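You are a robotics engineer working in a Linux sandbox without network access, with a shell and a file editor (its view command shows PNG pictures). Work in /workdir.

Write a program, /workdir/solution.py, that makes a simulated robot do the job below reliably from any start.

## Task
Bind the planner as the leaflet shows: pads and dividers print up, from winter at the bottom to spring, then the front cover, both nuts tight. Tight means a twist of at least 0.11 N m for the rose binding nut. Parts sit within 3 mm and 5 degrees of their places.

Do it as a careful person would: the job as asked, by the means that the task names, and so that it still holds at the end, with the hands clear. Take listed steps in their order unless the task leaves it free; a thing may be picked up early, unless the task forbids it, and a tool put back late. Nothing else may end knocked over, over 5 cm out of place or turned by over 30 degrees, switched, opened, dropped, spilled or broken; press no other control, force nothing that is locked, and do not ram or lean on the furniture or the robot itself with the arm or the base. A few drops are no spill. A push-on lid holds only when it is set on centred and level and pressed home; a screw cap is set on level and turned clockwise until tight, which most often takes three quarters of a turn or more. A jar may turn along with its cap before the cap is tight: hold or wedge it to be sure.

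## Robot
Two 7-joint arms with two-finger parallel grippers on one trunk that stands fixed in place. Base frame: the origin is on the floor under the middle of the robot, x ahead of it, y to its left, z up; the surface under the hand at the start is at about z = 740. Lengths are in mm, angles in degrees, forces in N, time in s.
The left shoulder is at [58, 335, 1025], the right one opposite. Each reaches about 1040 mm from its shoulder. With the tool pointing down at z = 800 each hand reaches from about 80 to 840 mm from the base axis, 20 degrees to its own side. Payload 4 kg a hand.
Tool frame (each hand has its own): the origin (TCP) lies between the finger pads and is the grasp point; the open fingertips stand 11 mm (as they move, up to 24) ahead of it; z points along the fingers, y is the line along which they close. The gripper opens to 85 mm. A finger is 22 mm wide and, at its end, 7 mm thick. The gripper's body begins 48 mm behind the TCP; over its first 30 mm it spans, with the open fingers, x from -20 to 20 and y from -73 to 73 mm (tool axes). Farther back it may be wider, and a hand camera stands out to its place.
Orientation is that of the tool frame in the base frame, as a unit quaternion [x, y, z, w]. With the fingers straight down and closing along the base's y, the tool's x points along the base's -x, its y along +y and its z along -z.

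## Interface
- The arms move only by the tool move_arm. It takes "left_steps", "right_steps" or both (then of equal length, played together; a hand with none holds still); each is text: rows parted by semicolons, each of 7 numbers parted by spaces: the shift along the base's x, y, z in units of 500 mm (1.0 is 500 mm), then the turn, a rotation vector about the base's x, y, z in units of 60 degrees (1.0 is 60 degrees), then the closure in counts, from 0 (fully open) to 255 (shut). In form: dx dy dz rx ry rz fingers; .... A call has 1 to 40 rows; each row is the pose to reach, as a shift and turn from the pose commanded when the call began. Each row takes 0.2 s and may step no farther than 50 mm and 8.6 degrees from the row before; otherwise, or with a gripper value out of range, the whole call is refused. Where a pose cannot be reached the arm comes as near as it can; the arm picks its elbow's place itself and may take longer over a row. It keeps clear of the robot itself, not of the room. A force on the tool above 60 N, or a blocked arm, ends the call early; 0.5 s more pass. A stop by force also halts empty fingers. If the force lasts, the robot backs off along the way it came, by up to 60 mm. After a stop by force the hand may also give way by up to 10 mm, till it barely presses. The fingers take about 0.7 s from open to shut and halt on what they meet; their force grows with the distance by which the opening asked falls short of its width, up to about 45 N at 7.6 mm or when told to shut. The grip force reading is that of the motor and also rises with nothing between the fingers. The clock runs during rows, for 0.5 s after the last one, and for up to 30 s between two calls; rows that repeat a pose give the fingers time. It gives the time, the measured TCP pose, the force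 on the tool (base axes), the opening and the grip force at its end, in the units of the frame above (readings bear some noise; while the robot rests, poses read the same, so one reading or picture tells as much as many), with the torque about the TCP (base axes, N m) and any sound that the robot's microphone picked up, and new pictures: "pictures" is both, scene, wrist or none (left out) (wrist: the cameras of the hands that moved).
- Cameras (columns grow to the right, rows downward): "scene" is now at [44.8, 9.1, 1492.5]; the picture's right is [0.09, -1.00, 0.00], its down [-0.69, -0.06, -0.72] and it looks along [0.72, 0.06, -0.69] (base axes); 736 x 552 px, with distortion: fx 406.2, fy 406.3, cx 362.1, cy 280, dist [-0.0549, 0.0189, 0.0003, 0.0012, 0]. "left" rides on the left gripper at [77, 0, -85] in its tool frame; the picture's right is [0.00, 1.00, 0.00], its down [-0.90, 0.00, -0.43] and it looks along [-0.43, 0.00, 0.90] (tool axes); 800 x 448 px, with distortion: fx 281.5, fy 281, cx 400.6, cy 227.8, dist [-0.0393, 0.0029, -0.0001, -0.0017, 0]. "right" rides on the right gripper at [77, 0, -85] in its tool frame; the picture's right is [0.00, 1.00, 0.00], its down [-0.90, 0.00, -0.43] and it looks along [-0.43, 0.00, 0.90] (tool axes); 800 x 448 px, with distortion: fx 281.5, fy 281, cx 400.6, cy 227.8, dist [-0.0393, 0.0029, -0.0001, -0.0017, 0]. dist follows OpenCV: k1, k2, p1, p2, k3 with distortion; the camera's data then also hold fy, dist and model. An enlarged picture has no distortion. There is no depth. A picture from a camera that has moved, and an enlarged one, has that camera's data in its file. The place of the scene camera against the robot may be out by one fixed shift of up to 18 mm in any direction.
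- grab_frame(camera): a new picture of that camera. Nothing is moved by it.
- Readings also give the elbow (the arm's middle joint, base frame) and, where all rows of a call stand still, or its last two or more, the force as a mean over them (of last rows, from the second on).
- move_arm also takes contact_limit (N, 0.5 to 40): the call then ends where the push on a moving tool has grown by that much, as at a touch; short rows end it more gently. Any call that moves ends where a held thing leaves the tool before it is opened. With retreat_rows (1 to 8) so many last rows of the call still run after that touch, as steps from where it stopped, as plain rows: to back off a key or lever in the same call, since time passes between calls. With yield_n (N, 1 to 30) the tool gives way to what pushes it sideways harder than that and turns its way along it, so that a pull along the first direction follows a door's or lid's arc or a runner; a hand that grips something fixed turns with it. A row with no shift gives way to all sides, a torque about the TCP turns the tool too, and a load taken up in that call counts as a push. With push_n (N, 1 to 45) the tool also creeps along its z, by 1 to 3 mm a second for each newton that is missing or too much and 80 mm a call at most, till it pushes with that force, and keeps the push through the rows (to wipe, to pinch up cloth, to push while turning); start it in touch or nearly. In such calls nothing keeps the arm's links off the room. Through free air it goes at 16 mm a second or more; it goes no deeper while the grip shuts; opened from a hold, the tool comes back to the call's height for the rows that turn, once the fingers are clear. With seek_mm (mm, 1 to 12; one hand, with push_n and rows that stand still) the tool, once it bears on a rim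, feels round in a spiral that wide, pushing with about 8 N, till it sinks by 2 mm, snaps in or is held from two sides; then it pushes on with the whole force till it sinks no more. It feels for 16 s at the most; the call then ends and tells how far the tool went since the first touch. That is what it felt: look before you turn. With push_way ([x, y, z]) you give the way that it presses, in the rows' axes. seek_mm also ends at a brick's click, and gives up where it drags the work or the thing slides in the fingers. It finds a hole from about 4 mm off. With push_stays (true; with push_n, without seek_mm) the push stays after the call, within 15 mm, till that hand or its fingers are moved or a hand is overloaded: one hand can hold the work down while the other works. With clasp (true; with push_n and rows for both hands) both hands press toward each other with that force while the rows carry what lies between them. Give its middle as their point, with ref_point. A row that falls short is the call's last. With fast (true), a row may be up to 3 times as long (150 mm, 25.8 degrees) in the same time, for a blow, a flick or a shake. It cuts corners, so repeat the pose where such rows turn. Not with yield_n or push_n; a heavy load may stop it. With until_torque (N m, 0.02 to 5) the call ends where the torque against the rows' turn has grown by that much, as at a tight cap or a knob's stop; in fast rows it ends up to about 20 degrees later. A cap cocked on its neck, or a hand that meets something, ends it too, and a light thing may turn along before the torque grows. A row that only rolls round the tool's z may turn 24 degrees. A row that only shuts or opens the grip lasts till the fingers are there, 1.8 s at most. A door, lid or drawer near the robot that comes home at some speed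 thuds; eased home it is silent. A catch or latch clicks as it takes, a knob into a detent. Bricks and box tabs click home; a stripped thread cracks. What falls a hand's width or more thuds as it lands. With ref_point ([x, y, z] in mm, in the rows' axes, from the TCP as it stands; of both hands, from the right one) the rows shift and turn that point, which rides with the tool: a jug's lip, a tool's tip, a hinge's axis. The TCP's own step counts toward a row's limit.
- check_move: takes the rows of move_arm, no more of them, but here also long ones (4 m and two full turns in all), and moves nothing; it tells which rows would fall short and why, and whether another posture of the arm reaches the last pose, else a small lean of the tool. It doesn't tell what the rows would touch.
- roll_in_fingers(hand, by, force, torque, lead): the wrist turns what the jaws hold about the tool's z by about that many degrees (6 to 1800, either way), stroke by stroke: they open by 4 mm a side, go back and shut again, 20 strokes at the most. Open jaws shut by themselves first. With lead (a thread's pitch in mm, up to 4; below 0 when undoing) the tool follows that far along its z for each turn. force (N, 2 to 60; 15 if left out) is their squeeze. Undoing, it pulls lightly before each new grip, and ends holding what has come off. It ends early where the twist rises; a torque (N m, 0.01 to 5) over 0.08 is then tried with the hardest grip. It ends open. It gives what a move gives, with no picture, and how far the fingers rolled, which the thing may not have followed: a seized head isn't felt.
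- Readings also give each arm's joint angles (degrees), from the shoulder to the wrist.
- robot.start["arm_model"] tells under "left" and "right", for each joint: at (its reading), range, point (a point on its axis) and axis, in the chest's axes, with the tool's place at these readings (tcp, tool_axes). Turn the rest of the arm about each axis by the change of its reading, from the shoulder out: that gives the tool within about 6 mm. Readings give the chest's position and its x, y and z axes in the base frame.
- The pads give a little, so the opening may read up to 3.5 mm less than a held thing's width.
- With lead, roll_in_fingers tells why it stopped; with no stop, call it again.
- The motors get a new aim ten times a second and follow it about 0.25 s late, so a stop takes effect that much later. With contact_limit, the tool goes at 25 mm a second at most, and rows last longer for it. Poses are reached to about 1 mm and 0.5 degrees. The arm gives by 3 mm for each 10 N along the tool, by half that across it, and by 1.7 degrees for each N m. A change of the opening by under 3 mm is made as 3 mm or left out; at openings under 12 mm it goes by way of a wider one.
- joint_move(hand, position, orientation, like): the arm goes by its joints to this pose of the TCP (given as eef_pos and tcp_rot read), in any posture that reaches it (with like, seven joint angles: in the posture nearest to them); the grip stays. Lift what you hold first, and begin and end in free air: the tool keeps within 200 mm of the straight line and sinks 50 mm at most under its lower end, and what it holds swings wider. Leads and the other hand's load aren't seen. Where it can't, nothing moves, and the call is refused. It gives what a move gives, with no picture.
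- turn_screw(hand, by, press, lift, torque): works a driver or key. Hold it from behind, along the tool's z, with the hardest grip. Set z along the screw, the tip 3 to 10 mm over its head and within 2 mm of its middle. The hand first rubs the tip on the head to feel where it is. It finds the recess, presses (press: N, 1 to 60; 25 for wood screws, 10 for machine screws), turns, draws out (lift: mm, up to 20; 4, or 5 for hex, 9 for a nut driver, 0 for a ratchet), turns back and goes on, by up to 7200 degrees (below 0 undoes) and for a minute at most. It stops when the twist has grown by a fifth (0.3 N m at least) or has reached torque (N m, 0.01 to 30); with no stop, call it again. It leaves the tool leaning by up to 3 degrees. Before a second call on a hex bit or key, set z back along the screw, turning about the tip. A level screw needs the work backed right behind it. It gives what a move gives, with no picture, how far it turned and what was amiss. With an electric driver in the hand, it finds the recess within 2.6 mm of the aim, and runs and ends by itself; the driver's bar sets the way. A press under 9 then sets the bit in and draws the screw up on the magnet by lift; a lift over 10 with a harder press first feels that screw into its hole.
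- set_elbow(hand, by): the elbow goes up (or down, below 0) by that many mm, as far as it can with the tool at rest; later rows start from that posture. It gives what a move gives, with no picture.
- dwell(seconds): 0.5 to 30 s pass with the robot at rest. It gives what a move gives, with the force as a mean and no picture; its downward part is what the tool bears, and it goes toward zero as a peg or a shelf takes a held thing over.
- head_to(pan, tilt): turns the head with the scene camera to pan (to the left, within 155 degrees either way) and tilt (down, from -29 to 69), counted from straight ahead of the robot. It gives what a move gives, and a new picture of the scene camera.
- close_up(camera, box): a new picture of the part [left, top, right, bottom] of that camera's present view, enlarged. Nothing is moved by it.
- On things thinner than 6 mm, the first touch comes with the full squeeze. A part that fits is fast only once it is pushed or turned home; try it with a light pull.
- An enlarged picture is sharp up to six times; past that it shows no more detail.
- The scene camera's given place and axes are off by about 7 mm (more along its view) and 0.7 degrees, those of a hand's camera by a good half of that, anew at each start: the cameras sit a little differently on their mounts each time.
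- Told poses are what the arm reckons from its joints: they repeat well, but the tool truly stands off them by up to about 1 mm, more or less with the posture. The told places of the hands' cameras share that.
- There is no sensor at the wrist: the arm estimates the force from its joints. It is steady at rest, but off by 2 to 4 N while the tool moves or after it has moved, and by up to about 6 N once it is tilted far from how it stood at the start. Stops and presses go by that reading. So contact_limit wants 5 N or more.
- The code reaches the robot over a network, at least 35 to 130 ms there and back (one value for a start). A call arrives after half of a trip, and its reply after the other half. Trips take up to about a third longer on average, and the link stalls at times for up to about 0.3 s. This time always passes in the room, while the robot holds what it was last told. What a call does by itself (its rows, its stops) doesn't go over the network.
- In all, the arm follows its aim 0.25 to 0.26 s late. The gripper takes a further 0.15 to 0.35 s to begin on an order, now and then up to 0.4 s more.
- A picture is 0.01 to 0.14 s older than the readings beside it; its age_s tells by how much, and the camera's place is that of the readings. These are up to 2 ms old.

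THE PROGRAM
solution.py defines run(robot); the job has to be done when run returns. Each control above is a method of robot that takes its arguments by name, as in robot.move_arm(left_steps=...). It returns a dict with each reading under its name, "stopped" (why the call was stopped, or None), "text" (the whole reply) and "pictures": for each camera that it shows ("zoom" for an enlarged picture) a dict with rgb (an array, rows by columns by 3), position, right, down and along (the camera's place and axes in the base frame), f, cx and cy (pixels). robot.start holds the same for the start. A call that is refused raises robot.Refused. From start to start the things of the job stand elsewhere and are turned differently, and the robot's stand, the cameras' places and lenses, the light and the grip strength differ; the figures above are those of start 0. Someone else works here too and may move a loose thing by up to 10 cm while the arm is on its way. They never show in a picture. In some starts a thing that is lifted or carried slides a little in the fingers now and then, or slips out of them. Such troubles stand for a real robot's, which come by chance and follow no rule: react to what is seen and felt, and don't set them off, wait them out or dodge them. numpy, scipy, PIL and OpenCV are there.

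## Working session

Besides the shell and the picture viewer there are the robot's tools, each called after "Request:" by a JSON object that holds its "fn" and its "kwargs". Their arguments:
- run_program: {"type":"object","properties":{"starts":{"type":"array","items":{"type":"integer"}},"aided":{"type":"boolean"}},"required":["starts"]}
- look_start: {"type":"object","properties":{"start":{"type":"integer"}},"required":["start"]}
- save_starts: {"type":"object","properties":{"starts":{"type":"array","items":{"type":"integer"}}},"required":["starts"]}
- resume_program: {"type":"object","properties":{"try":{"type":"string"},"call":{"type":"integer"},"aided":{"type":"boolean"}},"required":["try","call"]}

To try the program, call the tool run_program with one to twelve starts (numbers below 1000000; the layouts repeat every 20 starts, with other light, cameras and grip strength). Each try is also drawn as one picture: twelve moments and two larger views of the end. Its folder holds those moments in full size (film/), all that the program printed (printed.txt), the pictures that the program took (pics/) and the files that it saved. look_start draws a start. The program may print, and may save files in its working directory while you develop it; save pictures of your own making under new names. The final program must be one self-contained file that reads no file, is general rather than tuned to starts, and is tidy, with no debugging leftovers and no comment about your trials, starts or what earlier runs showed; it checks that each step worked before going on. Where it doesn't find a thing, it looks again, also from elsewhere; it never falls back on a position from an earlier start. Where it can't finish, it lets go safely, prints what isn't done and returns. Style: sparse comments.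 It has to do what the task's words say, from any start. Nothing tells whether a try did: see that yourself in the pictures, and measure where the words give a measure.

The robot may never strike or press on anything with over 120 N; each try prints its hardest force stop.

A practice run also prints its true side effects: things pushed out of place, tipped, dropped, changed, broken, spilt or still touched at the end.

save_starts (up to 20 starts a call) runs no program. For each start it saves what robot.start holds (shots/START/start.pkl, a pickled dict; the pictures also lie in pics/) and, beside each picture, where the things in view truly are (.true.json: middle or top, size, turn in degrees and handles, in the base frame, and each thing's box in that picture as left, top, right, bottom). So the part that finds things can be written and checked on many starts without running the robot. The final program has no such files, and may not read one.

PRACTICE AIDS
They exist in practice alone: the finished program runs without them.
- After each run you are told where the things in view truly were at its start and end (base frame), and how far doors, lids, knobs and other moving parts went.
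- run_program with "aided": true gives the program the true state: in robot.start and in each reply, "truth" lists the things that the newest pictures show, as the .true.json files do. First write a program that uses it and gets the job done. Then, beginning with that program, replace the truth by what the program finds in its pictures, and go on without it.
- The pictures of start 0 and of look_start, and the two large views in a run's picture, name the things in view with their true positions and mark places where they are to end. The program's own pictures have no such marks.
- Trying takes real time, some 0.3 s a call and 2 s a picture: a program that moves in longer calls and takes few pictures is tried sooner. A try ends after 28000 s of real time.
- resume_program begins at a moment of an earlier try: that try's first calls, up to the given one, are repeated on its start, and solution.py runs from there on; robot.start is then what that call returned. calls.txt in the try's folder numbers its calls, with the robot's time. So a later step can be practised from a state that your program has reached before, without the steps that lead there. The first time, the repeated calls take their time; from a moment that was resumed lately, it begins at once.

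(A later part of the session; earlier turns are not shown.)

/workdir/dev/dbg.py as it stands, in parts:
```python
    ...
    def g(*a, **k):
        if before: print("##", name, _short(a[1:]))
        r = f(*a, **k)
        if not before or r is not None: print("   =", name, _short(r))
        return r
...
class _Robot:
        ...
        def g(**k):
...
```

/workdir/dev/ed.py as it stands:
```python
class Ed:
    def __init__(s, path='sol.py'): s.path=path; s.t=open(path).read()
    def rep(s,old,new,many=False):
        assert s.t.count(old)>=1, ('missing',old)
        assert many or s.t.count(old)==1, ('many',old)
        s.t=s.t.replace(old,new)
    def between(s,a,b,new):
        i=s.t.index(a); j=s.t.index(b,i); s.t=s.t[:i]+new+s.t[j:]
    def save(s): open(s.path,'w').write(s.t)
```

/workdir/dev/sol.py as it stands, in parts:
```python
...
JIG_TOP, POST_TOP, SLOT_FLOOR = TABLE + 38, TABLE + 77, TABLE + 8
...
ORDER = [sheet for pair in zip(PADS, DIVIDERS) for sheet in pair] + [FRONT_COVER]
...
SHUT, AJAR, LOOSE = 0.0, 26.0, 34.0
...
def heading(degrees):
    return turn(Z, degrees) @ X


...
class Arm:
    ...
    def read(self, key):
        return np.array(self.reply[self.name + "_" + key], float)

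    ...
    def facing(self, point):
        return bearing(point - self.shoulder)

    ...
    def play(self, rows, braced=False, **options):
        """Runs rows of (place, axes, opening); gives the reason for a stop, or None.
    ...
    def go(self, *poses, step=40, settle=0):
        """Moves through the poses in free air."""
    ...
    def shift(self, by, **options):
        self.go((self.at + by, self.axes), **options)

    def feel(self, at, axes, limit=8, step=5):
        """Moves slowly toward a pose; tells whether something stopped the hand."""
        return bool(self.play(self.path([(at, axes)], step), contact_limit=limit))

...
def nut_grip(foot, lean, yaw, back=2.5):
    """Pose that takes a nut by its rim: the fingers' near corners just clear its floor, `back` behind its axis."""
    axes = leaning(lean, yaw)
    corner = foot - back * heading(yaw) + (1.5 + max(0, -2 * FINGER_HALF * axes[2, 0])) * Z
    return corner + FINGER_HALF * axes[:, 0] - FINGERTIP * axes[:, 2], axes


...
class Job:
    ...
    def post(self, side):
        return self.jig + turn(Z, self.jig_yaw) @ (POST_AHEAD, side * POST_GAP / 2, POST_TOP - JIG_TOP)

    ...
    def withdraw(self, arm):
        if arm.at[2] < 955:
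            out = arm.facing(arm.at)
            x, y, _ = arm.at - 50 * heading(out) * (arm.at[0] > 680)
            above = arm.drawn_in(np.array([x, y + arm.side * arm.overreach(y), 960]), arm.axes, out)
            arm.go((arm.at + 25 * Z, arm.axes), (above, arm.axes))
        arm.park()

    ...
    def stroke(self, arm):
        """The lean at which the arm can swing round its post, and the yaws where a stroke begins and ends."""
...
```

```bash
cd /workdir; awk '/## tighten_nut \(left/{f=1} f' runs/032_start34/printed.txt | head -62 | sed -E 's/  +/ /g' | cut -c1-170; echo; awk '/## tighten_nut \(left/{f=1} f' runs/031_start34/printed.txt | grep -E "^ ?[0-9]+ t=|Trying|nut_level|##" | sed -E 's/  +/ /g' | cut -c1-170 | sed -n 60,95p
```

```text
## tighten_nut (left, [806. 109.67 817. ])
143 t=1120.6 move l p[801.1 107.3 857.1] e156 q[ 29 61 10 48 18 53 -60] F[-0.5 1.4 0. ] T[-0.25 -0.04 -0.16] w33.7 g0 
144 pic close_up left
 = find_nut_face [805.7 109.51 820.29]
 = nut_level 808.29
145 t=1123.1 move l p[803.5 109.3 838.1] e155 q[ 29 63 10 48 18 51 -60] F[-0.7 -0.3 1.7] T[-0.08 0.3 0.22] w33.7 g0 
146 t=1126.8 move l p[806.6 106.8 839.1] e377 q[ -6 70 -46 45 23 53 42] F[ 2.1 -4.3 -3.5] T[-0.34 -0.16 -0.05] w22.6 g35 
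147 t=1131.6 move l p[803.7 108.2 836.5] e145 q[ 30 63 14 48 13 51 -58] F[-0.7 -0.3 -0.5] T[ 0.02 -0.02 0.11] w34.0 g0 
148 pic close_up left
 = find_nut_face [805.04 110.84 820.76]
 = nut_level 808.76
149 t=1135.5 move l p[805.9 107.9 839.2] e371 q[ -5 69 -41 46 18 52 45] F[ 4. -2.5 -2. ] T[-0.38 0.15 0.01] w22.6 g35 
150 t=1139.5 move l p[804.2 107.8 837.5] e142 q[ 31 63 16 48 12 51 -57] F[-2.2 1.2 -0.9] T[-0.37 -0.42 0.16] w34.0 g0 
151 t=1143.1 move l p[803.9 112.5 837.4] e372 q[ -5 68 -40 47 16 51 44] F[-0.8 1.5 1.1] T[-0.25 0.1 0.16] w22.6 g35 
152 t=1146.6 move l p[802.3 109.2 836.3] e142 q[ 31 63 16 49 12 50 -57] F[-1.3 1.6 0.5] T[-0.23 -0.02 0.01] w34.4 g0 
153 t=1150.2 move l p[807.7 101.9 847.3] e369 q[ -5 68 -40 46 16 51 45] F[ 3.7 -7.7 3.9] T[-0.62 -0.58 0. ] w0.0 g25 
154 t=1151.8 move l p[807.4 102.2 846.9] e370 q[ -5 68 -41 46 16 51 46] F[-0.4 0.6 -3. ] T[-0.33 -0.1 0.02] w34.0 g0 
Trying again: the fingers did not close on the left nut
## clear_hands ()
155 t=1153.9 set_ l p[807.6 102. 847.1] e303 q[ 5 64 -9 45 -19 53 60] F[-0.4 -0.1 -1.5] T[-0.33 0.15 0.09] w34.0 g0 
156 t=1155.3 move l p[757.3 127.4 949.8] e324 q[ 2 50 -10 56 -18 56 59] F[ 0.9 1.5 -3.3] T[-0.49 0.04 -0.06] w34.0 g0 
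157 t=1156.1 move l p[760.4 116.8 960. ] e317 q[ 3 50 -10 54 -18 58 57] F[-0.2 1.3 -2.4] T[-0.49 0.12 0.03] w34.0 g0 
158 t=1160.2 join l p[ 589.7 279.8 1011.2] e335 q[ 0 32 -10 69 5 79 -9] F[ 0.6 0.5 -1.7] T[-0.06 0.18 0. ] w34.0 g0 
## tighten_nut (left, [806. 109.67 817. ])
159 t=1163.0 move l p[801.9 107.4 857.1] e154 q[ 29 62 10 47 17 54 -59] F[-1.3 1.1 -0.8] T[-0.37 -0.11 -0.23] w34.0 g0 
160 pic close_up left
 = find_nut_face [805.14 110.42 820.56]
 = nut_level 808.56
161 t=1164.7 move l p[803.7 108.9 836.6] e156 q[ 28 63 9 48 19 51 -61] F[0.8 1.4 0.7] T[-0.33 0.21 0.11] w34.0 g0 
162 t=1168.2 move l p[805.9 107.5 839.5] e379 q[ -6 69 -45 47 22 51 43] F[ 5.7 -3.2 1.4] T[-0.36 0.09 0. ] w21.8 g35 
163 t=1173.0 move l p[803.4 108.5 837.4] e152 q[ 29 63 11 48 16 52 -59] F[-0.1 0.4 -0.2] T[-0.13 0.02 -0.03] w34.0 g0 
164 pic close_up left
 = find_nut_face [805.21 110.77 820.6 ]
 = nut_level 808.60
165 t=1176.7 move l p[805.6 107.8 838.9] e380 q[ -6 69 -45 47 22 51 42] F[ 2.9 -5.2 -1. ] T[-0.14 -0.05 0.25] w21.8 g34 
166 t=1181.0 move l p[803.1 108.3 836.5] e150 q[ 30 63 12 49 16 51 -60] F[-1.3 -0.4 -0.4] T[-0.23 -0.1 0.12] w34.0 g0 
167 t=1184.8 move l p[808.3 101.7 847.5] e377 q[ -6 69 -45 46 22 51 43] F[ 7.4 -9.1 5.1] T[-0.8 -0.24 -0.12] w0.0 g25 
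168 t=1186.8 move l p[808.2 102.1 847.8] e378 q[ -6 69 -45 46 22 51 43] F[-1.3 0.9 -0.9] T[-0.36 -0.05 0.11] w34.0 g0 
Trying again: the fingers did not close on the left nut
## clear_hands ()
169 t=1189.5 set_ l p[808.5 102.1 847.3] e283 q[ 8 63 0 45 -28 55 64] F[-0.6 0.9 -1.9] T[-0.62 0. -0.01] w34.0 g0 
170 t=1190.9 move l p[756.5 127.3 949.1] e302 q[ 6 49 -1 57 -27 58 63] F[ 0.9 1.1 -2.7] T[-0.42 0.12 -0.1 ] w34.0 g0 
171 t=1191.6 move l p[760.9 117.2 960.5] e296 q[ 7 49 -1 54 -26 60 61] F[-0.2 0.7 -1.6] T[-0.17 -0.01 0.1 ] w34.0 g0 
172 t=1196.0 join l p[ 590.3 279.7 1010.8] e336 q[ 0 32 -10 69 5 78 -9] F[-0.5 1.7 0. ] T[-0.3 -0.03 -0.11] w34.0 g0 
## tighten_nut (left, [806. 109.67 817. ])
173 t=1198.7 move l p[801.4 107.6 856.9] e155 q[ 29 62 10 47 17 54 -59] F[0.7 1.6 0.8] T[-0.35 0.21 0.01] w34.0 g0 
174 pic close_up left
 = find_nut_face [805.05 110.45 820.2 ]
 = nut_level 808.20
175 t=1200.2 move l p[803.7 108.3 836.7] e155 q[ 29 63 9 48 20 52 -61] F[-0.1 0.9 0.9] T[-0.24 -0.06 0.04] w34.0 g0 
176 t=1204.0 move l p[806.2 107.2 840.4] e377 q[ -6 70 -45 46 22 52 42] F[ 3.7 -6.3 0.3] T[-0.24 -0.02 0.06] w21.8 g35 
177 t=1208.2 move l p[802.9 108.6 837.1] e153 q[ 29 63 11 48 17 51 -59] F[ 1.2 -0.1 0.4] T[-0.24 0.3 0.08] w34.0 g0 
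178 pic close_up left
 = find_nut_face [805.21 110.63 820.58]
 = nut_level 808.58
179 t=1211.9 move l p[809.1 102.1 846.9] e379 q[ -6 70 -46 46 22 52 43] F[ 8.8 -11.5 3.2] T[-0.45 -0.1 -0.04] w0.0 g25 
180 t=1213.9 move l p[809.1 102.1 847.3] e378 q[ -6 70 -46 46 22 52 43] F[-0.4 0.3 -1.1] T[-0.16 0.05 -0.14] w34.0 g0 
Trying again: the fingers did not close on the left nut
## clear_hands ()
181 t=1215.8 set_ l p[808.8 102.5 847. ] e327 q[ 1 66 -21 44 -5 54 54] F[-1.7 -0.2 -1.1] T[-0.14 -0.13 0.17] w34.0 g0 
182 t=1217.9 move l p[756.8 126.5 950.2] e348 q[ -2 51 -21 55 -8 56 54] F[-1. 1.8 0.8] T[-0.16 -0.04 0.09] w34.0 g0 
183 t=1218.7 move l p[760.9 118. 959. ] e341 q[ -1 51 -21 52 -8 58 52] F[-1.8 1.1 -0.9] T[-0.35 -0.14 0.05] w34.0 g0 

340 t=678.8 move l p[801. 106.7 836.8] e172 q[ 26 62 1 49 28 52 -65] F[2.6 0.5 0.3] T[-0.34 0.31 -0.12] w34.4 g0 
341 t=682.4 move l p[802.8 114.4 836.6] e394 q[ -8 71 -52 47 31 53 38] F[-1. 0.1 -2. ] T[-0.42 -0.19 0.07] w22.9 g35 
342 t=686.0 move l p[800.9 108. 836.8] e172 q[ 26 63 1 48 28 53 -65] F[-0.1 1.9 -0.6] T[-0.27 0.04 0.01] w33.7 g0 
343 t=689.9 move l p[803.2 114. 837.2] e394 q[ -8 71 -52 46 31 54 39] F[-0.1 2.1 -0.2] T[-0.39 0.02 0.16] w22.9 g35 
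344 t=693.5 move l p[801.2 107.8 837.2] e174 q[ 26 62 0 49 29 52 -65] F[ 0.6 0.9 -0.2] T[-0.32 -0.01 -0.09] w33.7 g0 
345 t=697.1 move l p[803. 113.9 837. ] e395 q[ -8 72 -53 47 32 53 39] F[-1.5 0.4 -0.6] T[-0.1 -0.12 0. ] w22.9 g35 
346 t=700.7 move l p[801.2 107.3 837. ] e174 q[ 25 63 0 48 29 53 -65] F[ 0.7 2.4 -1.1] T[-0.2 0.01 -0.18] w33.7 g0 
 = nut_level 808.87
348 t=704.6 move l p[803. 114.3 837. ] e394 q[ -8 71 -52 47 30 53 39] F[-0.8 0.4 -2.8] T[-0.33 -0.14 0.15] w22.9 g35 
349 t=708.3 move l p[801.4 107.2 836.2] e174 q[ 25 63 0 48 30 53 -66] F[ 0.7 -0.6 1.5] T[-0.24 0.26 0.04] w33.7 g0 
350 t=712.2 move l p[803. 114.4 837.8] e394 q[ -8 71 -52 46 30 54 39] F[ 0.2 0.3 -1.3] T[-0.12 0.13 0.03] w22.9 g35 
351 t=715.8 move l p[801. 107.5 838.1] e178 q[ 25 62 -1 49 30 52 -66] F[-0.2 -0.9 1.3] T[-0.12 0.11 0.1 ] w33.7 g0 
352 t=719.5 move l p[803. 114.1 836.7] e395 q[ -8 71 -52 47 31 53 39] F[-1.5 0.8 -1. ] T[-0.16 -0.2 0.09] w22.9 g35 
353 t=723.2 move l p[801.4 107.9 835.9] e173 q[ 26 63 0 48 29 53 -65] F[-1.1 1.6 -0.2] T[-0.27 -0.01 -0.05] w33.7 g0 
354 t=726.8 move l p[803.3 114.2 837.7] e396 q[ -8 71 -52 47 31 53 39] F[ 0.8 1.3 -0.9] T[-0.11 0.03 -0.04] w22.9 g35 
355 t=730.5 move l p[801.1 107.1 837.7] e172 q[ 26 63 0 49 29 53 -66] F[-0.4 2.5 0.9] T[-0.52 0.1 -0.09] w33.7 g0 
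 = nut_level 808.86
357 t=731.8 move l p[801.4 107.7 882.8] e182 q[ 25 60 -2 46 30 58 -63] F[-0.6 0.5 0.6] T[-0.25 -0.01 0.05] w33.7 g0 
358 t=733.0 move l p[753.2 122.1 958.9] e200 q[ 26 48 -2 57 29 59 -63] F[ 0.4 0.1 -2.1] T[-0.12 0. 0.14] w33.7 g0 
359 t=736.4 join l p[ 590.1 280.1 1009.4] e339 q[ -1 33 -11 69 6 79 -10] F[ 0.6 -0.5 0.2] T[ 0.02 0.17 -0.01] w33.7 g0 
360 t=739.6 move r p[803.2 23.8 856.5] e-282 q[ 8 73 -36 31 7 57 52] F[ 0.2 -2.5 1.2] T[0.1 0.1 0. ] w34.0 g0 
## mount_nut (right)
363 t=742.7 move r p[ 571.8 -20.5 1009.3] e-189 q[ 50 27 15 86 14 46 -46] F[ 0.3 -1. -0.3] T[ 0.08 0.01 -0.11] w85.1 g0 
365 t=744.4 move r p[ 571.8 89.8 1008.2] e-122 q[ 56 37 14 68 14 57 -52] F[ 1. -0.7 -0.5] T[ 0.01 0.11 -0.08] w85.1 g0 
## inspect_nut (right, [614.5 72. 740. ])
367 t=746.6 move r p[597. 59. 845.7] e-181 q[ 33 42 -4 98 30 4 -28] F[-0.6 -0.1 0.6] T[-0.12 0.16 -0.15] w85.1 g0 
## pick_nut (right, [613.7 71.14 740. ], (54.01, 35, 36.16, 2.50))
370 t=748.3 move r p[607.8 67.1 789.2] e-152 q[ 35 49 -1 96 29 0 -28] F[-0.4 -1.2 -0.4] T[ 0.26 -0.08 -0.22] w34.4 g0 
371 t=749.8 move r p[607.7 66.7 766.6] e-137 q[ 37 52 2 96 28 -2 -29] F[-0.2 -0.6 0.9] T[-0.14 0.22 0.12] w34.4 g0 
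372 t=751.0 move r p[608.2 67. 767. ] e-137 q[ 37 52 2 96 28 -2 -29] F[-0.5 -0.8 0.5] T[-0.07 0.05 0. ] w22.6 g34 
373 t=752.7 move r p[608.3 66.9 857.7] e-189 q[ 31 42 -8 94 28 10 -26] F[ 0.5 -1. -0.4] T[ 0.09 0.06 -0.23] w0.0 g28 STOP stopped in row 5 (right hand): the held thing le
Trying again: the right hand did not arrive (stopped in row 5 (right hand): the held thing left the tool; the commanded pose is now the measured one)
## clear_hands ()
374 t=753.9 move r p[608. 65.9 959.8] e-236 q[ 25 35 -18 88 24 26 -19] F[ 0.5 -1.3 -0.5] T[0.11 0.07 0.04] w0.0 g28 
375 t=757.3 join r p[ 589.3 -280.5 1010.8] e-342 q[ -2 33 -12 69 7 79 -10] F[2.5 0.1 0.1] T[-0.15 0.48 -0.07] w0.0 g28 
376 t=760.5 move r p[803.9 23.7 856.4] e-279 q[ 8 73 -36 30 8 58 52] F[ 0.4 -1.3 0.3] T[ 0.03 0.17 -0.03] w34.0 g0 
```

```bash
cd /workdir/dev; cat logs.py | head -40; cat > t22.py <<'EOF'
import sys,re,glob,numpy as np
np.set_printoptions(precision=1,suppress=True,linewidth=220)
for run in sys.argv[1:]:
    L=open(run+'/printed.txt').read().splitlines()
    cur=None; out=[]
    for l in L:
        if l.startswith('## tighten_nut'):
            side=1 if 'left' in l else -1
            tip=np.array([float(v) for v in re.findall(r'-?\d+\.\d*',l)][:3]); cur=(side,tip,[]); out.append(cur)
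        elif l.startswith('##'): cur=None
        elif cur and ' move ' in l:
            m=re.search(r'p\[([^]]*)\].*F\[([^]]*)\].* w([\d.]+) g(\d+)',l)
            if int(m[4])>10: cur[2].append(np.r_[np.array(m[1].split(),float),np.array(m[2].split(),float),float(m[3]),int(m[4])])
    for side,tip,R in out:
        R=np.array(R)
        if not len(R): continue
        f=np.degrees(np.arctan2(tip[1]-335*side,tip[0]-58))-42
        h=np.array([np.cos(np.radians(f)),np.sin(np.radians(f))])
        fw=(R[:,:2]-tip[:2])@h
        print(run[-11:],'L' if side>0 else 'R','n%d'%len(R),'g%d'%np.median(R[:,7]),'fwd med %.1f min %.1f max %.1f'%(np.median(fw),fw.min(),fw.max()),'last',fw[-6:],'Ffw max %.1f min %.1f'%((R[:,3:5]@h).max(),(R[:,3:5]@h).min()),'wmin',R[:,6].min())
EOF
python3 t22.py ../runs/031_start* ../runs/032_start34
```

```text
import json, glob, re, numpy as np
from PIL import Image
import sol
def load(path, eye):
    d=json.load(open(path.replace('.png','.json'))); d['rgb']=np.array(Image.open(path).convert('RGB'))
    v=sol.View(d, eye); v.path=path; return v
def eyes(run):
    line=[l for l in open(run+'/printed.txt') if l.startswith('EYES')][-1]
    out={}
    for name,(m,g) in zip(('left','right'),eval(line[5:])):
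        e=sol.Eye(); e.mount=np.array(m); e.gain=np.array(g,np.float32); out[name]=e
    return out
def nums(s): return np.array([float(x) for x in re.findall(r'-?\d+\.?\d*(?:e-?\d+)?',s)])
def events(run):
    """yields (picture path, camera, following result lines, section)"""
    files=sorted((f for f in glob.glob(run+'/pics/*.png') if not f.split('/')[-1].startswith('000')), key=lambda f:int(f.split('/')[-1].split('_')[0]))
    out=[]; sec=''; k=0
    for l in open(run+'/printed.txt'):
        if l.startswith('## bind') or l.startswith('## mount') or l.startswith('## drop'): sec=l.strip()
        m=re.match(r'\s*\d+ pic (\w+) (\w+)',l)
        if m and m.group(1) in('close_up','grab_frame'):
            out.append([files[k],m.group(2),[],sec]); k+=1
        elif l.startswith('   =') and out: out[-1][2].append(l.strip())
    return out
def jig(run):
    return nums([l for l in open(run+'/printed.txt') if '= calibrate' in l][-1])[:3]
031_start32 L n37 g22 fwd med -5.0 min -6.0 max -3.9 last [-4.7 -4.5 -5.4 -4.5 -5.1 -5.2] Ffw max 5.8 min 0.4 wmin 22.4
031_start32 R n37 g22 fwd med -5.0 min -5.8 max -4.4 last [-5.4 -5.4 -5.2 -5.4 -5.3 -4.7] Ffw max 1.9 min -3.3 wmin 22.4
031_start32 L n13 g22 fwd med -5.2 min -5.8 max -4.6 last [-5.3 -5.  -5.  -4.7 -5.7 -5.8] Ffw max 3.3 min 0.6 wmin 22.8
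031_start33 L n37 g41 fwd med -5.4 min -6.2 max -3.4 last [-5.8 -5.4 -5.4 -5.3 -5.7 -4.9] Ffw max 4.5 min -2.3 wmin 22.4
031_start33 R n37 g41 fwd med -4.5 min -5.8 max -3.3 last [-4.9 -4.7 -4.9 -5.4 -4.8 -5.4] Ffw max 3.7 min -2.2 wmin 22.0
031_start33 L n13 g41 fwd med -5.5 min -6.2 max -5.2 last [-5.4 -6.1 -6.2 -5.8 -5.5 -5.9] Ffw max 2.1 min -1.8 wmin 22.4
031_start34 L n33 g35 fwd med -5.0 min -5.6 max -4.3 last [-5.  -5.  -5.4 -5.5 -5.2 -5.1] Ffw max 1.4 min -2.3 wmin 21.8
031_start35 L n37 g26 fwd med -5.1 min -5.9 max -4.1 last [-5.9 -5.4 -5.3 -5.8 -5.2 -5.5] Ffw max 2.1 min -3.1 wmin 22.3
031_start35 R n33 g26 fwd med -5.2 min -5.8 max -4.2 last [-4.2 -5.2 -5.3 -5.4 -4.2 -5.3] Ffw max 1.2 min -4.7 wmin 22.1
031_start35 L n13 g26 fwd med -5.5 min -6.2 max -4.8 last [-5.2 -6.2 -5.9 -4.8 -5.  -5.1] Ffw max 0.4 min -2.3 wmin 22.3
031_start36 L n37 g29 fwd med -8.3 min -9.0 max -7.8 last [-8.3 -8.4 -8.4 -8.4 -8.1 -8.6] Ffw max 1.8 min -3.4 wmin 22.4
031_start36 R n37 g29 fwd med -4.8 min -5.6 max -3.9 last [-5.  -4.4 -5.  -5.1 -4.7 -5.1] Ffw max 2.8 min -1.4 wmin 22.4
031_start36 L n13 g29 fwd med -8.5 min -10.0 max -8.0 last [ -8.5  -9.2 -10.   -8.4  -8.3  -8.3] Ffw max 2.6 min -3.1 wmin 22.8
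031_start37 L n33 g24 fwd med -4.7 min -6.2 max -3.9 last [-6.2 -5.4 -5.2 -5.3 -5.4 -6. ] Ffw max 4.6 min -0.5 wmin 22.3
031_start37 R n33 g24 fwd med -4.2 min -5.5 max -2.9 last [-5.5 -4.6 -5.  -5.  -4.7 -4.4] Ffw max 5.0 min -1.1 wmin 22.0
031_start37 L n13 g24 fwd med -5.7 min -6.2 max -5.0 last [-5.4 -5.6 -5.9 -5.2 -5.  -5.8] Ffw max 2.0 min -4.5 wmin 22.3
031_start38 L n37 g25 fwd med -5.1 min -6.0 max -4.3 last [-5.1 -5.6 -4.3 -5.7 -6.  -4.5] Ffw max 2.6 min -0.8 wmin 22.0
031_start38 R n37 g25 fwd med -4.8 min -5.5 max -3.7 last [-4.9 -5.3 -4.2 -5.5 -4.6 -4.8] Ffw max 0.9 min -3.7 wmin 22.0
031_start38 L n13 g25 fwd med -5.1 min -5.9 max -4.4 last [-5.9 -4.7 -5.3 -5.  -4.6 -5.4] Ffw max 1.9 min -1.3 wmin 22.0
031_start39 L n37 g37 fwd med -6.9 min -8.1 max -5.6 last [-7.3 -8.1 -7.1 -7.3 -7.4 -7.6] Ffw max 3.5 min -1.3 wmin 22.3
031_start39 R n45 g37 fwd med -10.3 min -12.5 max -9.0 last [-11.  -11.8 -11.7 -10.7 -10.2 -12.5] Ffw max 3.7 min -3.2 wmin 22.3
031_start39 L n13 g37 fwd med -7.8 min -8.9 max -6.8 last [-8.7 -8.  -7.6 -7.5 -7.1 -6.8] Ffw max -0.3 min -4.2 wmin 22.7
031_start43 L n37 g37 fwd med -11.0 min -14.6 max -10.0 last [-12.6 -13.9 -14.3 -14.5 -10.9 -14.6] Ffw max 4.0 min -5.8 wmin 21.8
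031_start43 R n37 g37 fwd med -8.8 min -10.2 max -8.1 last [ -8.9  -9.8 -10.2  -8.1  -8.8  -9.7] Ffw max 0.3 min -4.7 wmin 21.8
031_start43 L n13 g37 fwd med -13.5 min -14.6 max -11.9 last [-14.1 -13.2 -13.6 -13.5 -12.9 -12.7] Ffw max -1.5 min -6.4 wmin 22.9
031_start46 L n33 g27 fwd med -11.6 min -14.4 max -10.9 last [-13.7 -11.3 -13.6 -12.7 -13.7 -14.4] Ffw max 2.4 min -6.8 wmin 22.0
031_start46 R n37 g27 fwd med -8.9 min -9.6 max -8.3 last [-9.4 -9.5 -9.1 -9.6 -8.7 -8.4] Ffw max 2.5 min -2.2 wmin 22.0
031_start46 L n13 g27 fwd med -13.2 min -14.2 max -11.3 last [-13.5 -11.7 -13.8 -13.2 -12.8 -13.3] Ffw max -1.9 min -7.5 wmin 22.4
031_start47 L n37 g37 fwd med -10.9 min -14.0 max -9.7 last [-13.4 -13.  -13.3 -12.  -13.4 -12.7] Ffw max 3.9 min -6.9 wmin 22.0
031_start47 R n37 g37 fwd med -8.3 min -11.0 max -7.3 last [-11.  -10.4  -8.5 -10.4  -9.4  -8.4] Ffw max 1.7 min -8.8 wmin 22.4
031_start47 L n1 g26 fwd med -17.5 min -17.5 max -17.5 last [-17.5] Ffw max -10.0 min -10.0 wmin 0.0
031_start47 L n13 g37 fwd med -13.8 min -14.8 max -12.4 last [-14.8 -13.  -12.4 -13.6 -13.9 -12.6] Ffw max -1.9 min -6.3 wmin 22.0
031_start51 L n30 g37 fwd med -11.8 min -14.9 max -9.5 last [-12.  -12.  -14.9 -13.3 -14.3  -9.5] Ffw max 3.8 min -6.1 wmin 0.0
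031_start51 L n1 g27 fwd med -353.4 min -353.4 max -353.4 last [-353.4] Ffw max 0.2 min 0.2 wmin 0.0
031_start51 L n1 g26 fwd med -278.5 min -278.5 max -278.5 last [-278.5] Ffw max 2.4 min 2.4 wmin 0.0
031_start51 L n1 g27 fwd med -346.4 min -346.4 max -346.4 last [-346.4] Ffw max 1.7 min 1.7 wmin 0.0
031_start51 L n1 g27 fwd med -436.0 min -436.0 max -436.0 last [-436.] Ffw max 2.6 min 2.6 wmin 0.0
031_start51 L n1 g26 fwd med -386.8 min -386.8 max -386.8 last [-386.8] Ffw max 1.0 min 1.0 wmin 0.0
031_start51 L n1 g26 fwd med -287.3 min -287.3 max -287.3 last [-287.3] Ffw max -0.1 min -0.1 wmin 0.0
031_start51 L n1 g27 fwd med -316.0 min -316.0 max -316.0 last [-316.] Ffw max 1.5 min 1.5 wmin 0.0
031_start51 L n1 g27 fwd med -421.3 min -421.3 max -421.3 last [-421.3] Ffw max 0.5 min 0.5 wmin 0.0
031_start51 L n1 g27 fwd med -415.1 min -415.1 max -415.1 last [-415.1] Ffw max 1.2 min 1.2 wmin 0.0
031_start51 L n1 g28 fwd med -308.3 min -308.3 max -308.3 last [-308.3] Ffw max -0.7 min -0.7 wmin 0.0
031_start51 L n1 g27 fwd med -292.6 min -292.6 max -292.6 last [-292.6] Ffw max 1.2 min 1.2 wmin 0.0
032_start34 R n37 g35 fwd med -6.4 min -7.5 max -5.5 last [-6.5 -7.  -7.2 -6.2 -6.8 -6.8] Ffw max 2.9 min -2.1 wmin 21.8
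032_start34 L n4 g35 fwd med 2.1 min -3.5 max 7.5 last [ 2.8  1.5 -3.5  7.5] Ffw max 8.5 min -1.7 wmin 0.0
032_start34 L n3 g34 fwd med 1.8 min 1.4 max 8.0 last [1.8 1.4 8. ] Ffw max 11.6 min 5.7 wmin 0.0
032_start34 L n2 g30 fwd med 5.1 min 2.2 max 8.1 last [2.2 8.1] Ffw max 14.4 min 7.3 wmin 0.0
032_start34 L n1 g25 fwd med 8.5 min 8.5 max 8.5 last [8.5] Ffw max 13.1 min 13.1 wmin 0.0
032_start34 L n13 g35 fwd med 2.0 min -1.1 max 2.6 last [2.  1.8 1.8 2.  2.  2.6] Ffw max 9.1 min 3.3 wmin 21.8
```

```bash
cd /workdir/dev; for f in e11 e12 e13; do echo "--- $f"; cat $f.py | head -60; done; for r in 32 33 47 46; do tail -2 ../runs/031_start$r/calls.txt; done
```

```text
--- e11

np.set_printoptions(precision=3, suppress=True, linewidth=200)
def run(robot):
    robot.start["pictures"] = {n: robot.grab_frame(camera=n)["pictures"][n] for n in ("left", "right")}
    job = Job(robot); job.jig = np.array([814.3, 19.0, JIG_TOP]); job.bound = ORDER
    def nut(arm):
        t = robot.grab_frame(camera=arm.name)["truth"]
        t = t["things"] if isinstance(t, dict) else t
        return [(a["centre"], a["yaw"]) for a in t if "nut" in a["name"] and abs(a["centre"][1] - job.post(arm.side)[1]) < 20] + [a["yaw"] for a in t if "back" in a["name"]]
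    def wrench(arm, tip, n=3):
        out = []
        for i in range(n):
            arm.reply = robot.dwell(seconds=0.6)
            F = arm.read("wrist_force"); out.append(np.r_[F, arm.read("ft_torque")[2] + np.cross((arm.at - tip) / 1000, F)[2]])
        return np.mean(out, 0), np.std(out, 0)[3]
    for arm in job.arms:
        tip = job.post(arm.side); lean, start, end = job.stroke(arm); mid = (start + end) / 2
        foot = np.r_[tip[:2], 809.5]
        row = lambda yaw, o: (*nut_grip(foot, lean, yaw), o)
        at, axes, arm.opening = row(mid + 20, LOOSE)
        arm.go((at + 40 * Z, axes), (at + 15 * Z, axes), settle=2); print(arm.name, lean, nut(arm))
        arm.feel(at, axes); res = []
        for i in range(8):
            arm.play([row(mid + 20, LOOSE), row(mid + 20, SHUT)] + [row(y, SHUT) for y in np.linspace(mid + 20, mid - 20, 7)[1:]])
            a, s = wrench(arm, tip); g = arm.read("finger_force")
            arm.play([(*arm.commanded, LOOSE)], braced=True)
            b, s2 = wrench(arm, tip); res.append((a - b)[3])
            print("  pinch g %.1f" % g, a - b, "sd %.3f %.3f" % (s, s2))
            arm.play([row(y, LOOSE) for y in np.linspace(mid - 20, mid + 20, 7)[1:]], braced=True)
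        print(" mean %.3f sd %.3f" % (np.mean(res), np.std(res)), nut(arm))
        arm.shift(25 * Z)
        top = np.r_[tip[:2], 821 - 1.5]
        for F in (15, 15, 25, 25, 35, 35, 42):
            at, axes = nut_grip(top, lean, mid + 20, 0)
            arm.opening = 16.0
            arm.go((at + 8 * Z, axes), settle=3)
            arm.feel(at - 3 * Z, axes, limit=6, step=2)
            p0, R0 = arm.at, arm.axes
            rows = [(p0, R0, 16.0)] * 8 + [(tip + turn(Z, -y) @ (p0 - tip), turn(Z, -y) @ R0, 16.0) for y in np.linspace(0, 40, 9)[1:]]
            st = arm.play(rows, push_n=F, push_way=[0, 0, -1])
            a, s = wrench(arm, tip); off = arm.at - rows[-1][0]; w = arm.width
            arm.play([(arm.at + 0.5 * Z, arm.axes, 16.0)])
            c, s2 = wrench(arm, tip, 1)
            arm.shift(25 * Z); arm.shift(5 * Z)
            b, s2 = wrench(arm, tip)
            print("  top F", F, "touch", p0 - at, "off", off, "w %.1f" % w, a - b, c - b, st, nut(arm))
        arm.shift(30 * Z); job.withdraw(arm)
    print(" " * 2500)
--- e12

np.set_printoptions(precision=1, suppress=True, linewidth=200)
def run(robot):
    robot.start["pictures"] = {n: robot.grab_frame(camera=n)["pictures"][n] for n in ("left", "right")}
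    job = Job(robot); job.jig = np.array([814.5, 19.0, JIG_TOP]); job.bound = ORDER
    def nut(arm):
        t = robot.grab_frame(camera=arm.name)["truth"]
        t = t["things"] if isinstance(t, dict) else t
        return [(a["centre"], a["yaw"]) for a in t if "nut" in a["name"] and abs(a["centre"][1] - job.post(arm.side)[1]) < 20][0]
    for arm in job.arms:
        tip = job.post(arm.side); lean, start, end = job.stroke(arm)
        foot = np.r_[tip[:2], 809.5]
        row = lambda yaw, o, s=0, d=0: (*nut_grip(foot + s * heading(yaw - 90 * arm.side) - d * Z, lean, yaw), o)
        at, axes, arm.opening = row(start, LOOSE)
        arm.go((at + 40 * Z, axes), (at + 15 * Z, axes), settle=2); print(arm.name, lean, nut(arm))
        arm.feel(at, axes); yaws = np.linspace(start, end, 12)
        for s, d in ((0, 0), (0, 0), (2, 0), (2, 4), (4, 5), (4, 5), (6, 5), (6, 5), (9, 6), (9, 6)):
            st = arm.play([row(start, LOOSE), row(start, SHUT), row(start, SHUT, 0, d)] + [row(y, SHUT, s, d) for y in yaws])
            print("  ", s, d, "F", arm.read("wrist_force"), "w %.1f g %.0f" % (arm.width, arm.read("finger_force")), (arm.at - row(end, 0)[0]), nut(arm), st or "")
            arm.play([row(end, SHUT), row(end, SHUT), row(end, LOOSE)] + [row(y, LOOSE) for y in yaws[::-1]] + [row(start, LOOSE)], braced=True)
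        arm.shift(45 * Z); print(nut(arm)); job.withdraw(arm)
    print(" " * 100)
--- e13

import pickle
np.set_printoptions(precision=1, suppress=True, linewidth=200)
def run(robot):
    robot.start["pictures"] = {n: robot.grab_frame(camera=n)["pictures"][n] for n in ("left", "right")}
    job = Job(robot); job.jig = np.array([814.5, 19.0, JIG_TOP]); job.bound = ORDER; LOG = []
    def nut(arm):
        t = robot.grab_frame(camera=arm.name)["truth"]
        t = t["things"] if isinstance(t, dict) else t
        return [a["yaw"] for a in t if "nut" in a["name"] and abs(a["centre"][1] - job.post(arm.side)[1]) < 20][0]
    arm = job.arms[0]
    tip = job.post(arm.side); lean, start, end = job.stroke(arm)
    foot = np.r_[tip[:2], 809.5]
    row = lambda yaw, o, s=0, d=0: (*nut_grip(foot + s * heading(yaw - 90 * arm.side) - d * Z, lean, yaw), o)
    at, axes, arm.opening = row(start, LOOSE)
    arm.go((at + 40 * Z, axes), (at + 15 * Z, axes), settle=2); print(arm.name, lean, start, nut(arm))
    arm.feel(at, axes); yaws = np.linspace(start, end, 12)
    def play(rows):
        arm.play(rows, braced=True)
        if "heard" in arm.reply["text"]: print([l for l in arm.reply["text"].splitlines() if "heard" in l])
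    for o, s, d in [(SHUT, 0, 0), (LOOSE, 0, 0)] * 3 + [(SHUT, 0, 2)] * 2 + [(SHUT, 0, 4)] * 2 + [(SHUT, 3, 5)] * 4 + [(LOOSE, 0, 0), (SHUT, 0, 0)]:
        arm.play([row(start, LOOSE)]); play([row(start, o), row(start, o, 0, d), row(start, o, s, d)]); rec = []
        for y in np.linspace(start, end, 29)[1:]:
            play([row(y, o, s, d)]); F = arm.read("wrist_force")
            rec.append(np.r_[twist(arm.axes), arm.width, arm.read("ft_torque")[2] + np.cross((arm.at - tip) / 1000, F)[2], F, arm.at - row(y, 0)[0]])
        rec = np.array(rec); LOG.append((o, s, d, nut(arm), rec))
        print(o, s, d, "nut", LOG[-1][3], "T %.3f sd %.3f" % (rec[:, 2].mean(), rec[:, 2].std()), "F", rec[:, 3:6].mean(0), "dz %.1f" % rec[:, 8].mean())
        play([row(end, o), row(end, o), row(end, LOOSE)] + [row(y, LOOSE) for y in yaws[::-1]] + [row(start, LOOSE)])
    pickle.dump(LOG, open("log.pkl", "wb"))
    arm.zoom(tip, 30); arm.grip(SHUT); arm.zoom(tip, 30); arm.grip(LOOSE)
    arm.shift(45 * Z); job.withdraw(arm)
629 1384.4 s move_arm
630 1387.6 s joint_move
490 1185.2 s move_arm
491 1188.4 s joint_move
518 1215.5 s move_arm
519 1219.1 s joint_move
483 1124.5 s move_arm
484 1127.8 s joint_move
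```

```bash
cd /workdir/dev; cat > e16.py <<'EOF'

np.set_printoptions(precision=2, suppress=True, linewidth=200)
def run(robot):
    robot.start["pictures"] = {n: robot.grab_frame(camera=n)["pictures"][n] for n in ("left", "right")}
    job = Job(robot); job.jig = np.array([*JIG, JIG_TOP]); job.bound = ORDER
    def torque(arm, tip):
        arm.reply = robot.dwell(seconds=1.0)
        return arm.read("ft_torque")[2] + np.cross((arm.at - tip) / 1000, arm.read("wrist_force"))[2]
    for k, combos in COMBOS:
        arm = job.arms[k]; tip = job.post(arm.side); facing = arm.facing(tip); print(arm.name, job.stroke(arm))
        foot = np.r_[tip[:2], 809.5]
        for lean, half, back in combos:
            yaws = np.linspace(facing + half, facing - half, 12); start, end = yaws[0], yaws[-1]
            row = lambda yaw, o: (*nut_grip(foot, lean, yaw, back), o)
            at, axes, arm.opening = row(start, LOOSE)
            arm.go((at + 30 * Z, axes), (at + 15 * Z, axes), settle=2); arm.feel(at, axes); res = []
            for i in range(N):
                st = arm.play([row(start, LOOSE), row(start, SHUT)] + [row(y, SHUT) for y in yaws[1:]])
                off, w = arm.at - row(end, 0)[0], arm.width
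                if w < 1: print("   TEXT", arm.reply["text"][:250].replace("\n", " | "))
                a = torque(arm, tip)
                arm.play([(*arm.commanded, LOOSE)], braced=True)
                b = torque(arm, tip)
                res.append((off @ heading(end), off[2], w, a - b))
                if w < 1: arm.go((at + 15 * Z, axes), settle=1); arm.feel(at, axes)
                else: arm.play([row(y, LOOSE) for y in yaws[-2::-1]] + [row(start, LOOSE)], braced=True)
            res = np.array(res)
            print("lean", lean, "back", back, "fwd", res[:, 0].round(1), "up %.1f" % res[:, 1].mean(), "off", int((res[:, 2] < 1).sum()), "T %.2f" % res[:, 3].mean())
        arm.shift(45 * Z); job.withdraw(arm)
    print(" " * 100)
EOF
(cat sol.py e16.py; echo 'JIG, N = (764.42, 69.76), 5
COMBOS = [(0, [(30, 42, b) for b in (1.5, 2.5, 3.5, 5)] + [(35, 42, b) for b in (0, 1, 2, 3.5)] + [(40, 42, b) for b in (-1, 0, 1, 2.5)] + [(45, 33, b) for b in (-2, -1, 0, 1.5)])]') > ../solution.py
```

```text
(no output)
```

Request:
{"fn": "resume_program", "kwargs": {"try": "031_start34", "call": 375}}

```text
start 34: the program ran to its end; ended at 1689 s after 437 calls; force stops 0; side effects: none; picture: runs/033_start34/film.png
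truly, at the start (base frame, mm): blue page pad middle [706.0, -198.0, 800.0], turned -34.0 degrees; blue tab divider middle [680.0, 398.0, 807.0], turned 169.0 degrees; orange page pad middle [751.0, -132.0, 800.0], turned -34.0 degrees; orange tab divider middle [657.0, 280.0, 807.0], turned 169.0 degrees; yellow page pad middle [683.0, -231.0, 800.0], turned -34.0 degrees; yellow tab divider middle [688.0, 437.0, 807.0], turned 169.0 degrees; green page pad middle [728.0, -165.0, 800.0], turned -34.0 degrees; green tab divider middle [664.0, 319.0, 807.0], turned 169.0 degrees; planner front cover middle [672.0, 358.0, 804.0], turned 169.0 degrees; rose binding nut middle [640.0, 144.0, 746.0], turned -101.0 degrees; rose binding nut middle [614.0, 71.0, 746.0], turned -127.0 degrees; tab rack middle [672.0, 358.0, 771.0], turned -101.0 degrees; planner back cover middle [765.0, 70.0, 796.0], turned -90.0 degrees
truly, at the end (base frame, mm): blue page pad middle [764.0, 70.0, 780.0], turned -91.0 degrees; blue tab divider middle [758.0, 70.0, 784.0], turned -91.0 degrees; orange page pad middle [764.0, 70.0, 787.0], turned -91.0 degrees; orange tab divider middle [758.0, 70.0, 791.0], turned -91.0 degrees; yellow page pad middle [764.0, 70.0, 794.0], turned -90.0 degrees; yellow tab divider middle [758.0, 71.0, 798.0], turned -91.0 degrees; green page pad middle [764.0, 70.0, 801.0], turned -90.0 degrees; green tab divider middle [757.0, 70.0, 805.0], turned -91.0 degrees; planner front cover middle [765.0, 71.0, 807.0], turned -91.0 degrees; rose binding nut middle [806.0, 109.0, 815.0], turned -91.0 degrees; rose binding nut middle [598.0, 83.0, 746.0], turned -127.0 degrees; tab rack middle [672.0, 358.0, 771.0], turned -101.0 degrees; pad rack middle [717.0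, -181.0, 771.0], turned -124.0 degrees; planner back cover middle [765.0, 70.0, 796.0], turned -90.0 degrees
left (30, np.float64(25.240051878075334), np.float64(-58.759948121924666))
lean 30 back 1.5 fwd [ 5.4  5.   5.1 -0.9  2.2] up 1.5 off 0 T 0.14
lean 30 back 2.5 fwd [ 0.1 -0.3 -0.7  0.2 -0. ] up 0.3 off 0 T 0.05
lean 30 back 3.5 fwd [ 1.1  0.4 -0.4  0.3  0.1] up 0.2 off 0 T 0.02
lean 30 back 5 fwd [ 0.5 -0.1 -0.1 -0.9 -0.2] up -0.1 off 0 T 0.09
lean 35 back 0 fwd [4.  1.5 1.3 1.3 1.2] up 0.6 off 0 T 0.14
lean 35 back 1 fwd [ 0.5  2.4 -0.8 -1.2  0.9] up -0.1 off 0 T 0.02
lean 35 back 2 fwd [ 0.  -1.  -1.2 -0.3 -0.3] up 0.0 off 0 T 0.09
lean 35 back 3.5 fwd [-0.3 -0.  -0.9 -0.2  0.1] up -0.0 off 0 T 0.10
lean 40 back -1 fwd [1.3 0.9 0.8 0.9 0.9] up 0.3 off 0 T 0.12
lean 40 back 0 fwd [-0.5  1.5  1.3  0.3  0.6] up -0.2 off 0 T 0.11
lean 40 back 1 fwd [-0.6 -0.1 -0.6 -0.2  0.2] up 0.3 off 0 T 0.15
lean 40 back 2.5 fwd [-2.2 -0.7 -1.5  0.4 -0.1] up 0.1 off 0 T 0.05
lean 45 back -2 fwd [ 1.5  0.5  0.6  0.2 -0.2] up 0.3 off 0 T 0.16
lean 45 back -1 fwd [0.3 0.5 0.7 0.5 0.1] up 0.5 off 0 T 0.25
lean 45 back 0 fwd [ 0.1  0.2 -0.4  0.  -0.1] up 0.5 off 0 T 0.16
lean 45 back 1.5 fwd [-0.4 -0.  -0.8 -1.  -1. ] up 0.2 off 0 T 0.37
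```

```bash
cd /workdir/dev; python3 - <<'EOF'
from ed import Ed
e=Ed()
e.rep("""            return (*nut_grip(np.r_[tip[:2], max(foot, seat + 0.5)], lean, yaw, 0.5), opening)
""","""            # Pads that slide round a tight nut stay on it only while it sits midway between their edges.
            return (*nut_grip(np.r_[tip[:2], max(foot, seat + 0.5)], lean, yaw, (45 - lean) / 4.3), opening)
""")
e.save()
EOF
for r in 47 32; do grep "= calibrate" ../runs/031_start$r/printed.txt; done
(cat sol.py e16.py; echo 'JIG, N = (JX, JY), 8
COMBOS = [(k, [(None, None, None)]) for k in (0, 1)]') > /dev/null
python3 - <<'EOF'
import sol, numpy as np
class A(sol.Arm):
    def __init__(s,n): s.name=n; s.side=1 if n=='left' else -1; s.shoulder=np.array([58,335*s.side,1025.])
j=sol.Job.__new__(sol.Job); j.jig_yaw=0
for x in (765,815):
    for y in (-80,-50,0,50,80):
        j.jig=np.array([x,y,778.]); print(x,y,[ (lambda s:(s[0],round(s[1]-s[2])))(j.stroke(A(n))) for n in ('left','right')])
EOF
grep -h "= calibrate" ../runs/023_*/printed.txt ../runs/031_*/printed.txt | cut -c1-60 | sort | uniq | awk '{print $3,$4,$5}' | tr '\n' ';'
```

```text
   = calibrate ([815.12 -30.35 778.  ], -0.12, 0.29)
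   = calibrate ([765.21  19.05 778.  ], 0.02, 0.17)
765 -80 [(40, 84), (30, 84)]
765 -50 [(36, 84), (30, 84)]
765 0 [(30, 84), (30, 84)]
765 50 [(30, 84), (36, 84)]
765 80 [(30, 84), (40, 84)]
815 -80 [(46, 66), (37, 84)]
815 -50 [(42, 66), (39, 84)]
815 0 [(37, 66), (37, 66)]
815 50 [(39, 84), (42, 66)]
815 80 [(37, 84), (46, 66)]
([764.42 69.76 778.;([764.6 20.05 778.;([764.61 20.48 778.;([764.67 20.08 778.;([764.67 69.52 778.;([764.76 -80.22 778.;([764.96 -29.95 778.;([765.01 19.52 778.;([765.12 19.76 778.;([765.21 19.05 778.;([765.21 69.76 778.;([765.29 -30.29 778.;([765.33 19.89 778.;([765.82 20.42 778.;([814.24 -30.78 778.;([814.43 -29.95 778.;([814.62 -30.1 778.;([814.73 -30.47 778.;([814.82 -30.85 778.;([814.91 -30.61 778.;([814.96 69.78 778.;([815.08 19.43 778.;([815.12 -30.35 778.;([815.64 -30.37 778.;
```

```bash
cd /workdir/dev; cat > e17.py <<'EOF'

import pickle
np.set_printoptions(precision=2, suppress=True, linewidth=200)
def run(robot):
    robot.start["pictures"] = {n: robot.grab_frame(camera=n)["pictures"][n] for n in ("left", "right")}
    job = Job(robot); job.jig = np.array([*JIG, JIG_TOP]); job.bound = ORDER; LOG = []
    def nut(arm):
        t = robot.grab_frame(camera=arm.name)["truth"]
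        t = t["things"] if isinstance(t, dict) else t
        return [a["yaw"] for a in t if "nut" in a["name"] and abs(a["centre"][1] - job.post(arm.side)[1]) < 20]
    for k, combos in COMBOS:
        arm = job.arms[k]; tip = job.post(arm.side); facing = arm.facing(tip); print(arm.name, job.stroke(arm))
        foot = np.r_[tip[:2], 809.5]
        for lean, half, back in combos:
            if lean is None:
                lean, s, e = job.stroke(arm); half, back = (s - e) / 2, (45 - lean) / 4.3
            yaws = np.linspace(facing + half, facing - half, 12); start, end = yaws[0], yaws[-1]
            row = lambda yaw, o: (*nut_grip(foot, lean, yaw, back), o)
            at, axes, arm.opening = row(start, LOOSE)
            arm.go((at + 30 * Z, axes), (at + 15 * Z, axes), settle=2); arm.feel(at, axes); res = {SHUT: [], LOOSE: []}; fw = []
            n0 = nut(arm)
            for o in (SHUT, LOOSE) * N:
                arm.play([row(start, LOOSE), row(start, o)]); rec = []
                for y in np.linspace(start, end, 15)[1:]:
                    arm.play([row(y, o)], braced=True); F = arm.read("wrist_force")
                    rec.append(arm.read("ft_torque")[2] + np.cross((arm.at - tip) / 1000, F)[2])
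                res[o].append(rec)
                if o == SHUT: fw.append((arm.at - row(end, 0)[0]) @ heading(end)); g = arm.read("finger_force")
                arm.play([row(end, LOOSE)] + [row(y, LOOSE) for y in yaws[-2::-1]] + [row(start, LOOSE)], braced=True)
            d = np.array(res[SHUT]) - np.array(res[LOOSE]); LOG.append((lean, back, res))
            print("lean", lean, "back %.1f g %.0f" % (back, g), "T %.3f +- %.3f" % (d.mean(), d.std() / np.sqrt(d.size)), d.mean(1), "fwd", np.array(fw), "nut", n0, nut(arm))
        arm.shift(45 * Z); job.withdraw(arm)
    pickle.dump(LOG, open("log.pkl", "wb"))
    print(" " * 100)
EOF
(cat sol.py e17.py; echo 'JIG, N = (765.21, 19.05), 3
COMBOS = [(0, [(None,) * 3, (37, 42, 1.9), (44, 42, 0.2)]), (1, [(None,) * 3, (44, 42, 0.2)])]') > ../solution.py
```

```text
(no output)
```

Request:
{"fn": "resume_program", "kwargs": {"try": "031_start32", "call": 630, "aided": true}}

```text
start 32: the program ran to its end; ended at 1940 s after 508 calls; force stops 0; side effects: none; picture: runs/034_start32/film.png
truly, at the start (base frame, mm): blue page pad middle [757.0, -281.0, 800.0], turned -3.0 degrees; blue tab divider middle [689.0, 331.0, 807.0], turned -157.0 degrees; orange page pad middle [761.0, -201.0, 800.0], turned -3.0 degrees; orange tab divider middle [737.0, 221.0, 807.0], turned -157.0 degrees; yellow page pad middle [755.0, -321.0, 800.0], turned -3.0 degrees; yellow tab divider middle [674.0, 368.0, 807.0], turned -157.0 degrees; green page pad middle [759.0, -241.0, 800.0], turned -3.0 degrees; green tab divider middle [721.0, 258.0, 807.0], turned -157.0 degrees; planner front cover middle [705.0, 295.0, 804.0], turned -157.0 degrees; rose binding nut middle [600.0, 141.0, 746.0],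 turned -86.0 degrees; rose binding nut middle [619.0, -149.0, 746.0], turned 23.0 degrees; pad rack middle [758.0, -261.0, 771.0], turned -93.0 degrees; planner back cover middle [765.0, 20.0, 796.0], turned -90.0 degrees
truly, at the end (base frame, mm): blue page pad middle [765.0, 20.0, 780.0], turned -90.0 degrees; blue tab divider middle [757.0, 19.0, 784.0], turned -90.0 degrees; orange page pad middle [764.0, 19.0, 787.0], turned -90.0 degrees; orange tab divider middle [758.0, 19.0, 791.0], turned -90.0 degrees; yellow page pad middle [764.0, 20.0, 794.0], turned -90.0 degrees; yellow tab divider middle [758.0, 20.0, 798.0], turned -90.0 degrees; green page pad middle [764.0, 20.0, 801.0], turned -90.0 degrees; green tab divider middle [757.0, 20.0, 805.0], turned -90.0 degrees; planner front cover middle [764.0, 20.0, 807.0], turned -90.0 degrees; rose binding nut middle [806.0, 60.0, 815.0], turned -70.0 degrees; rose binding nut middle [806.0, -20.0, 815.0], turned 44.0 degrees; tab rack middle [705.0, 295.0, 771.0], turned -67.0 degrees; pad rack middle [758.0, -261.0, 771.0], turned -93.0 degrees; planner back cover middle [765.0, 20.0, 796.0], turned -90.0 degrees; teal earbud case middle [605.0, 610.0, 752.0], turned -20.0 degrees; orange battery case middle [700.0, 620.0, 750.0], turned -10.0 degrees
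left (30, np.float64(21.767764559171248), np.float64(-62.23223544082875))
lean 30 back 3.5 g 22 T 0.188 +- 0.020 [0.25 0.15 0.16] fwd [-0.25 -0.38  0.43] nut [-68.0] [-69.0]
lean 37 back 1.9 g 22 T 0.198 +- 0.026 [0.27 0.1  0.23] fwd [-0.44  1.14  0.61] nut [-69.0] [-69.0]
lean 44 back 0.2 g 22 T 0.106 +- 0.027 [0.01 0.14 0.16] fwd [0.59 0.1  0.01] nut [-69.0] [-70.0]
right (32, np.float64(64.75584674413915), np.float64(-19.24415325586086))
lean 32 back 3.0 g 22 T 0.133 +- 0.028 [0.1  0.08 0.21] fwd [-0.48 -0.99 -0.73] nut [48.0] [46.0]
lean 44 back 0.2 g 21 T 0.120 +- 0.026 [0.06 0.2  0.1 ] fwd [1.17 0.54 0.73] nut [46.0] [44.0]
```

```bash
cd /workdir/dev; (cat sol.py e17.py; echo 'JIG, N = (765.21, 19.05), 8
COMBOS = [(1, [(44, 33, 0.2), (None,) * 3]), (0, [(44, 33, 0.2), (40, 33, 1.2)])]') > ../solution.py
```

```text
(no output)
```

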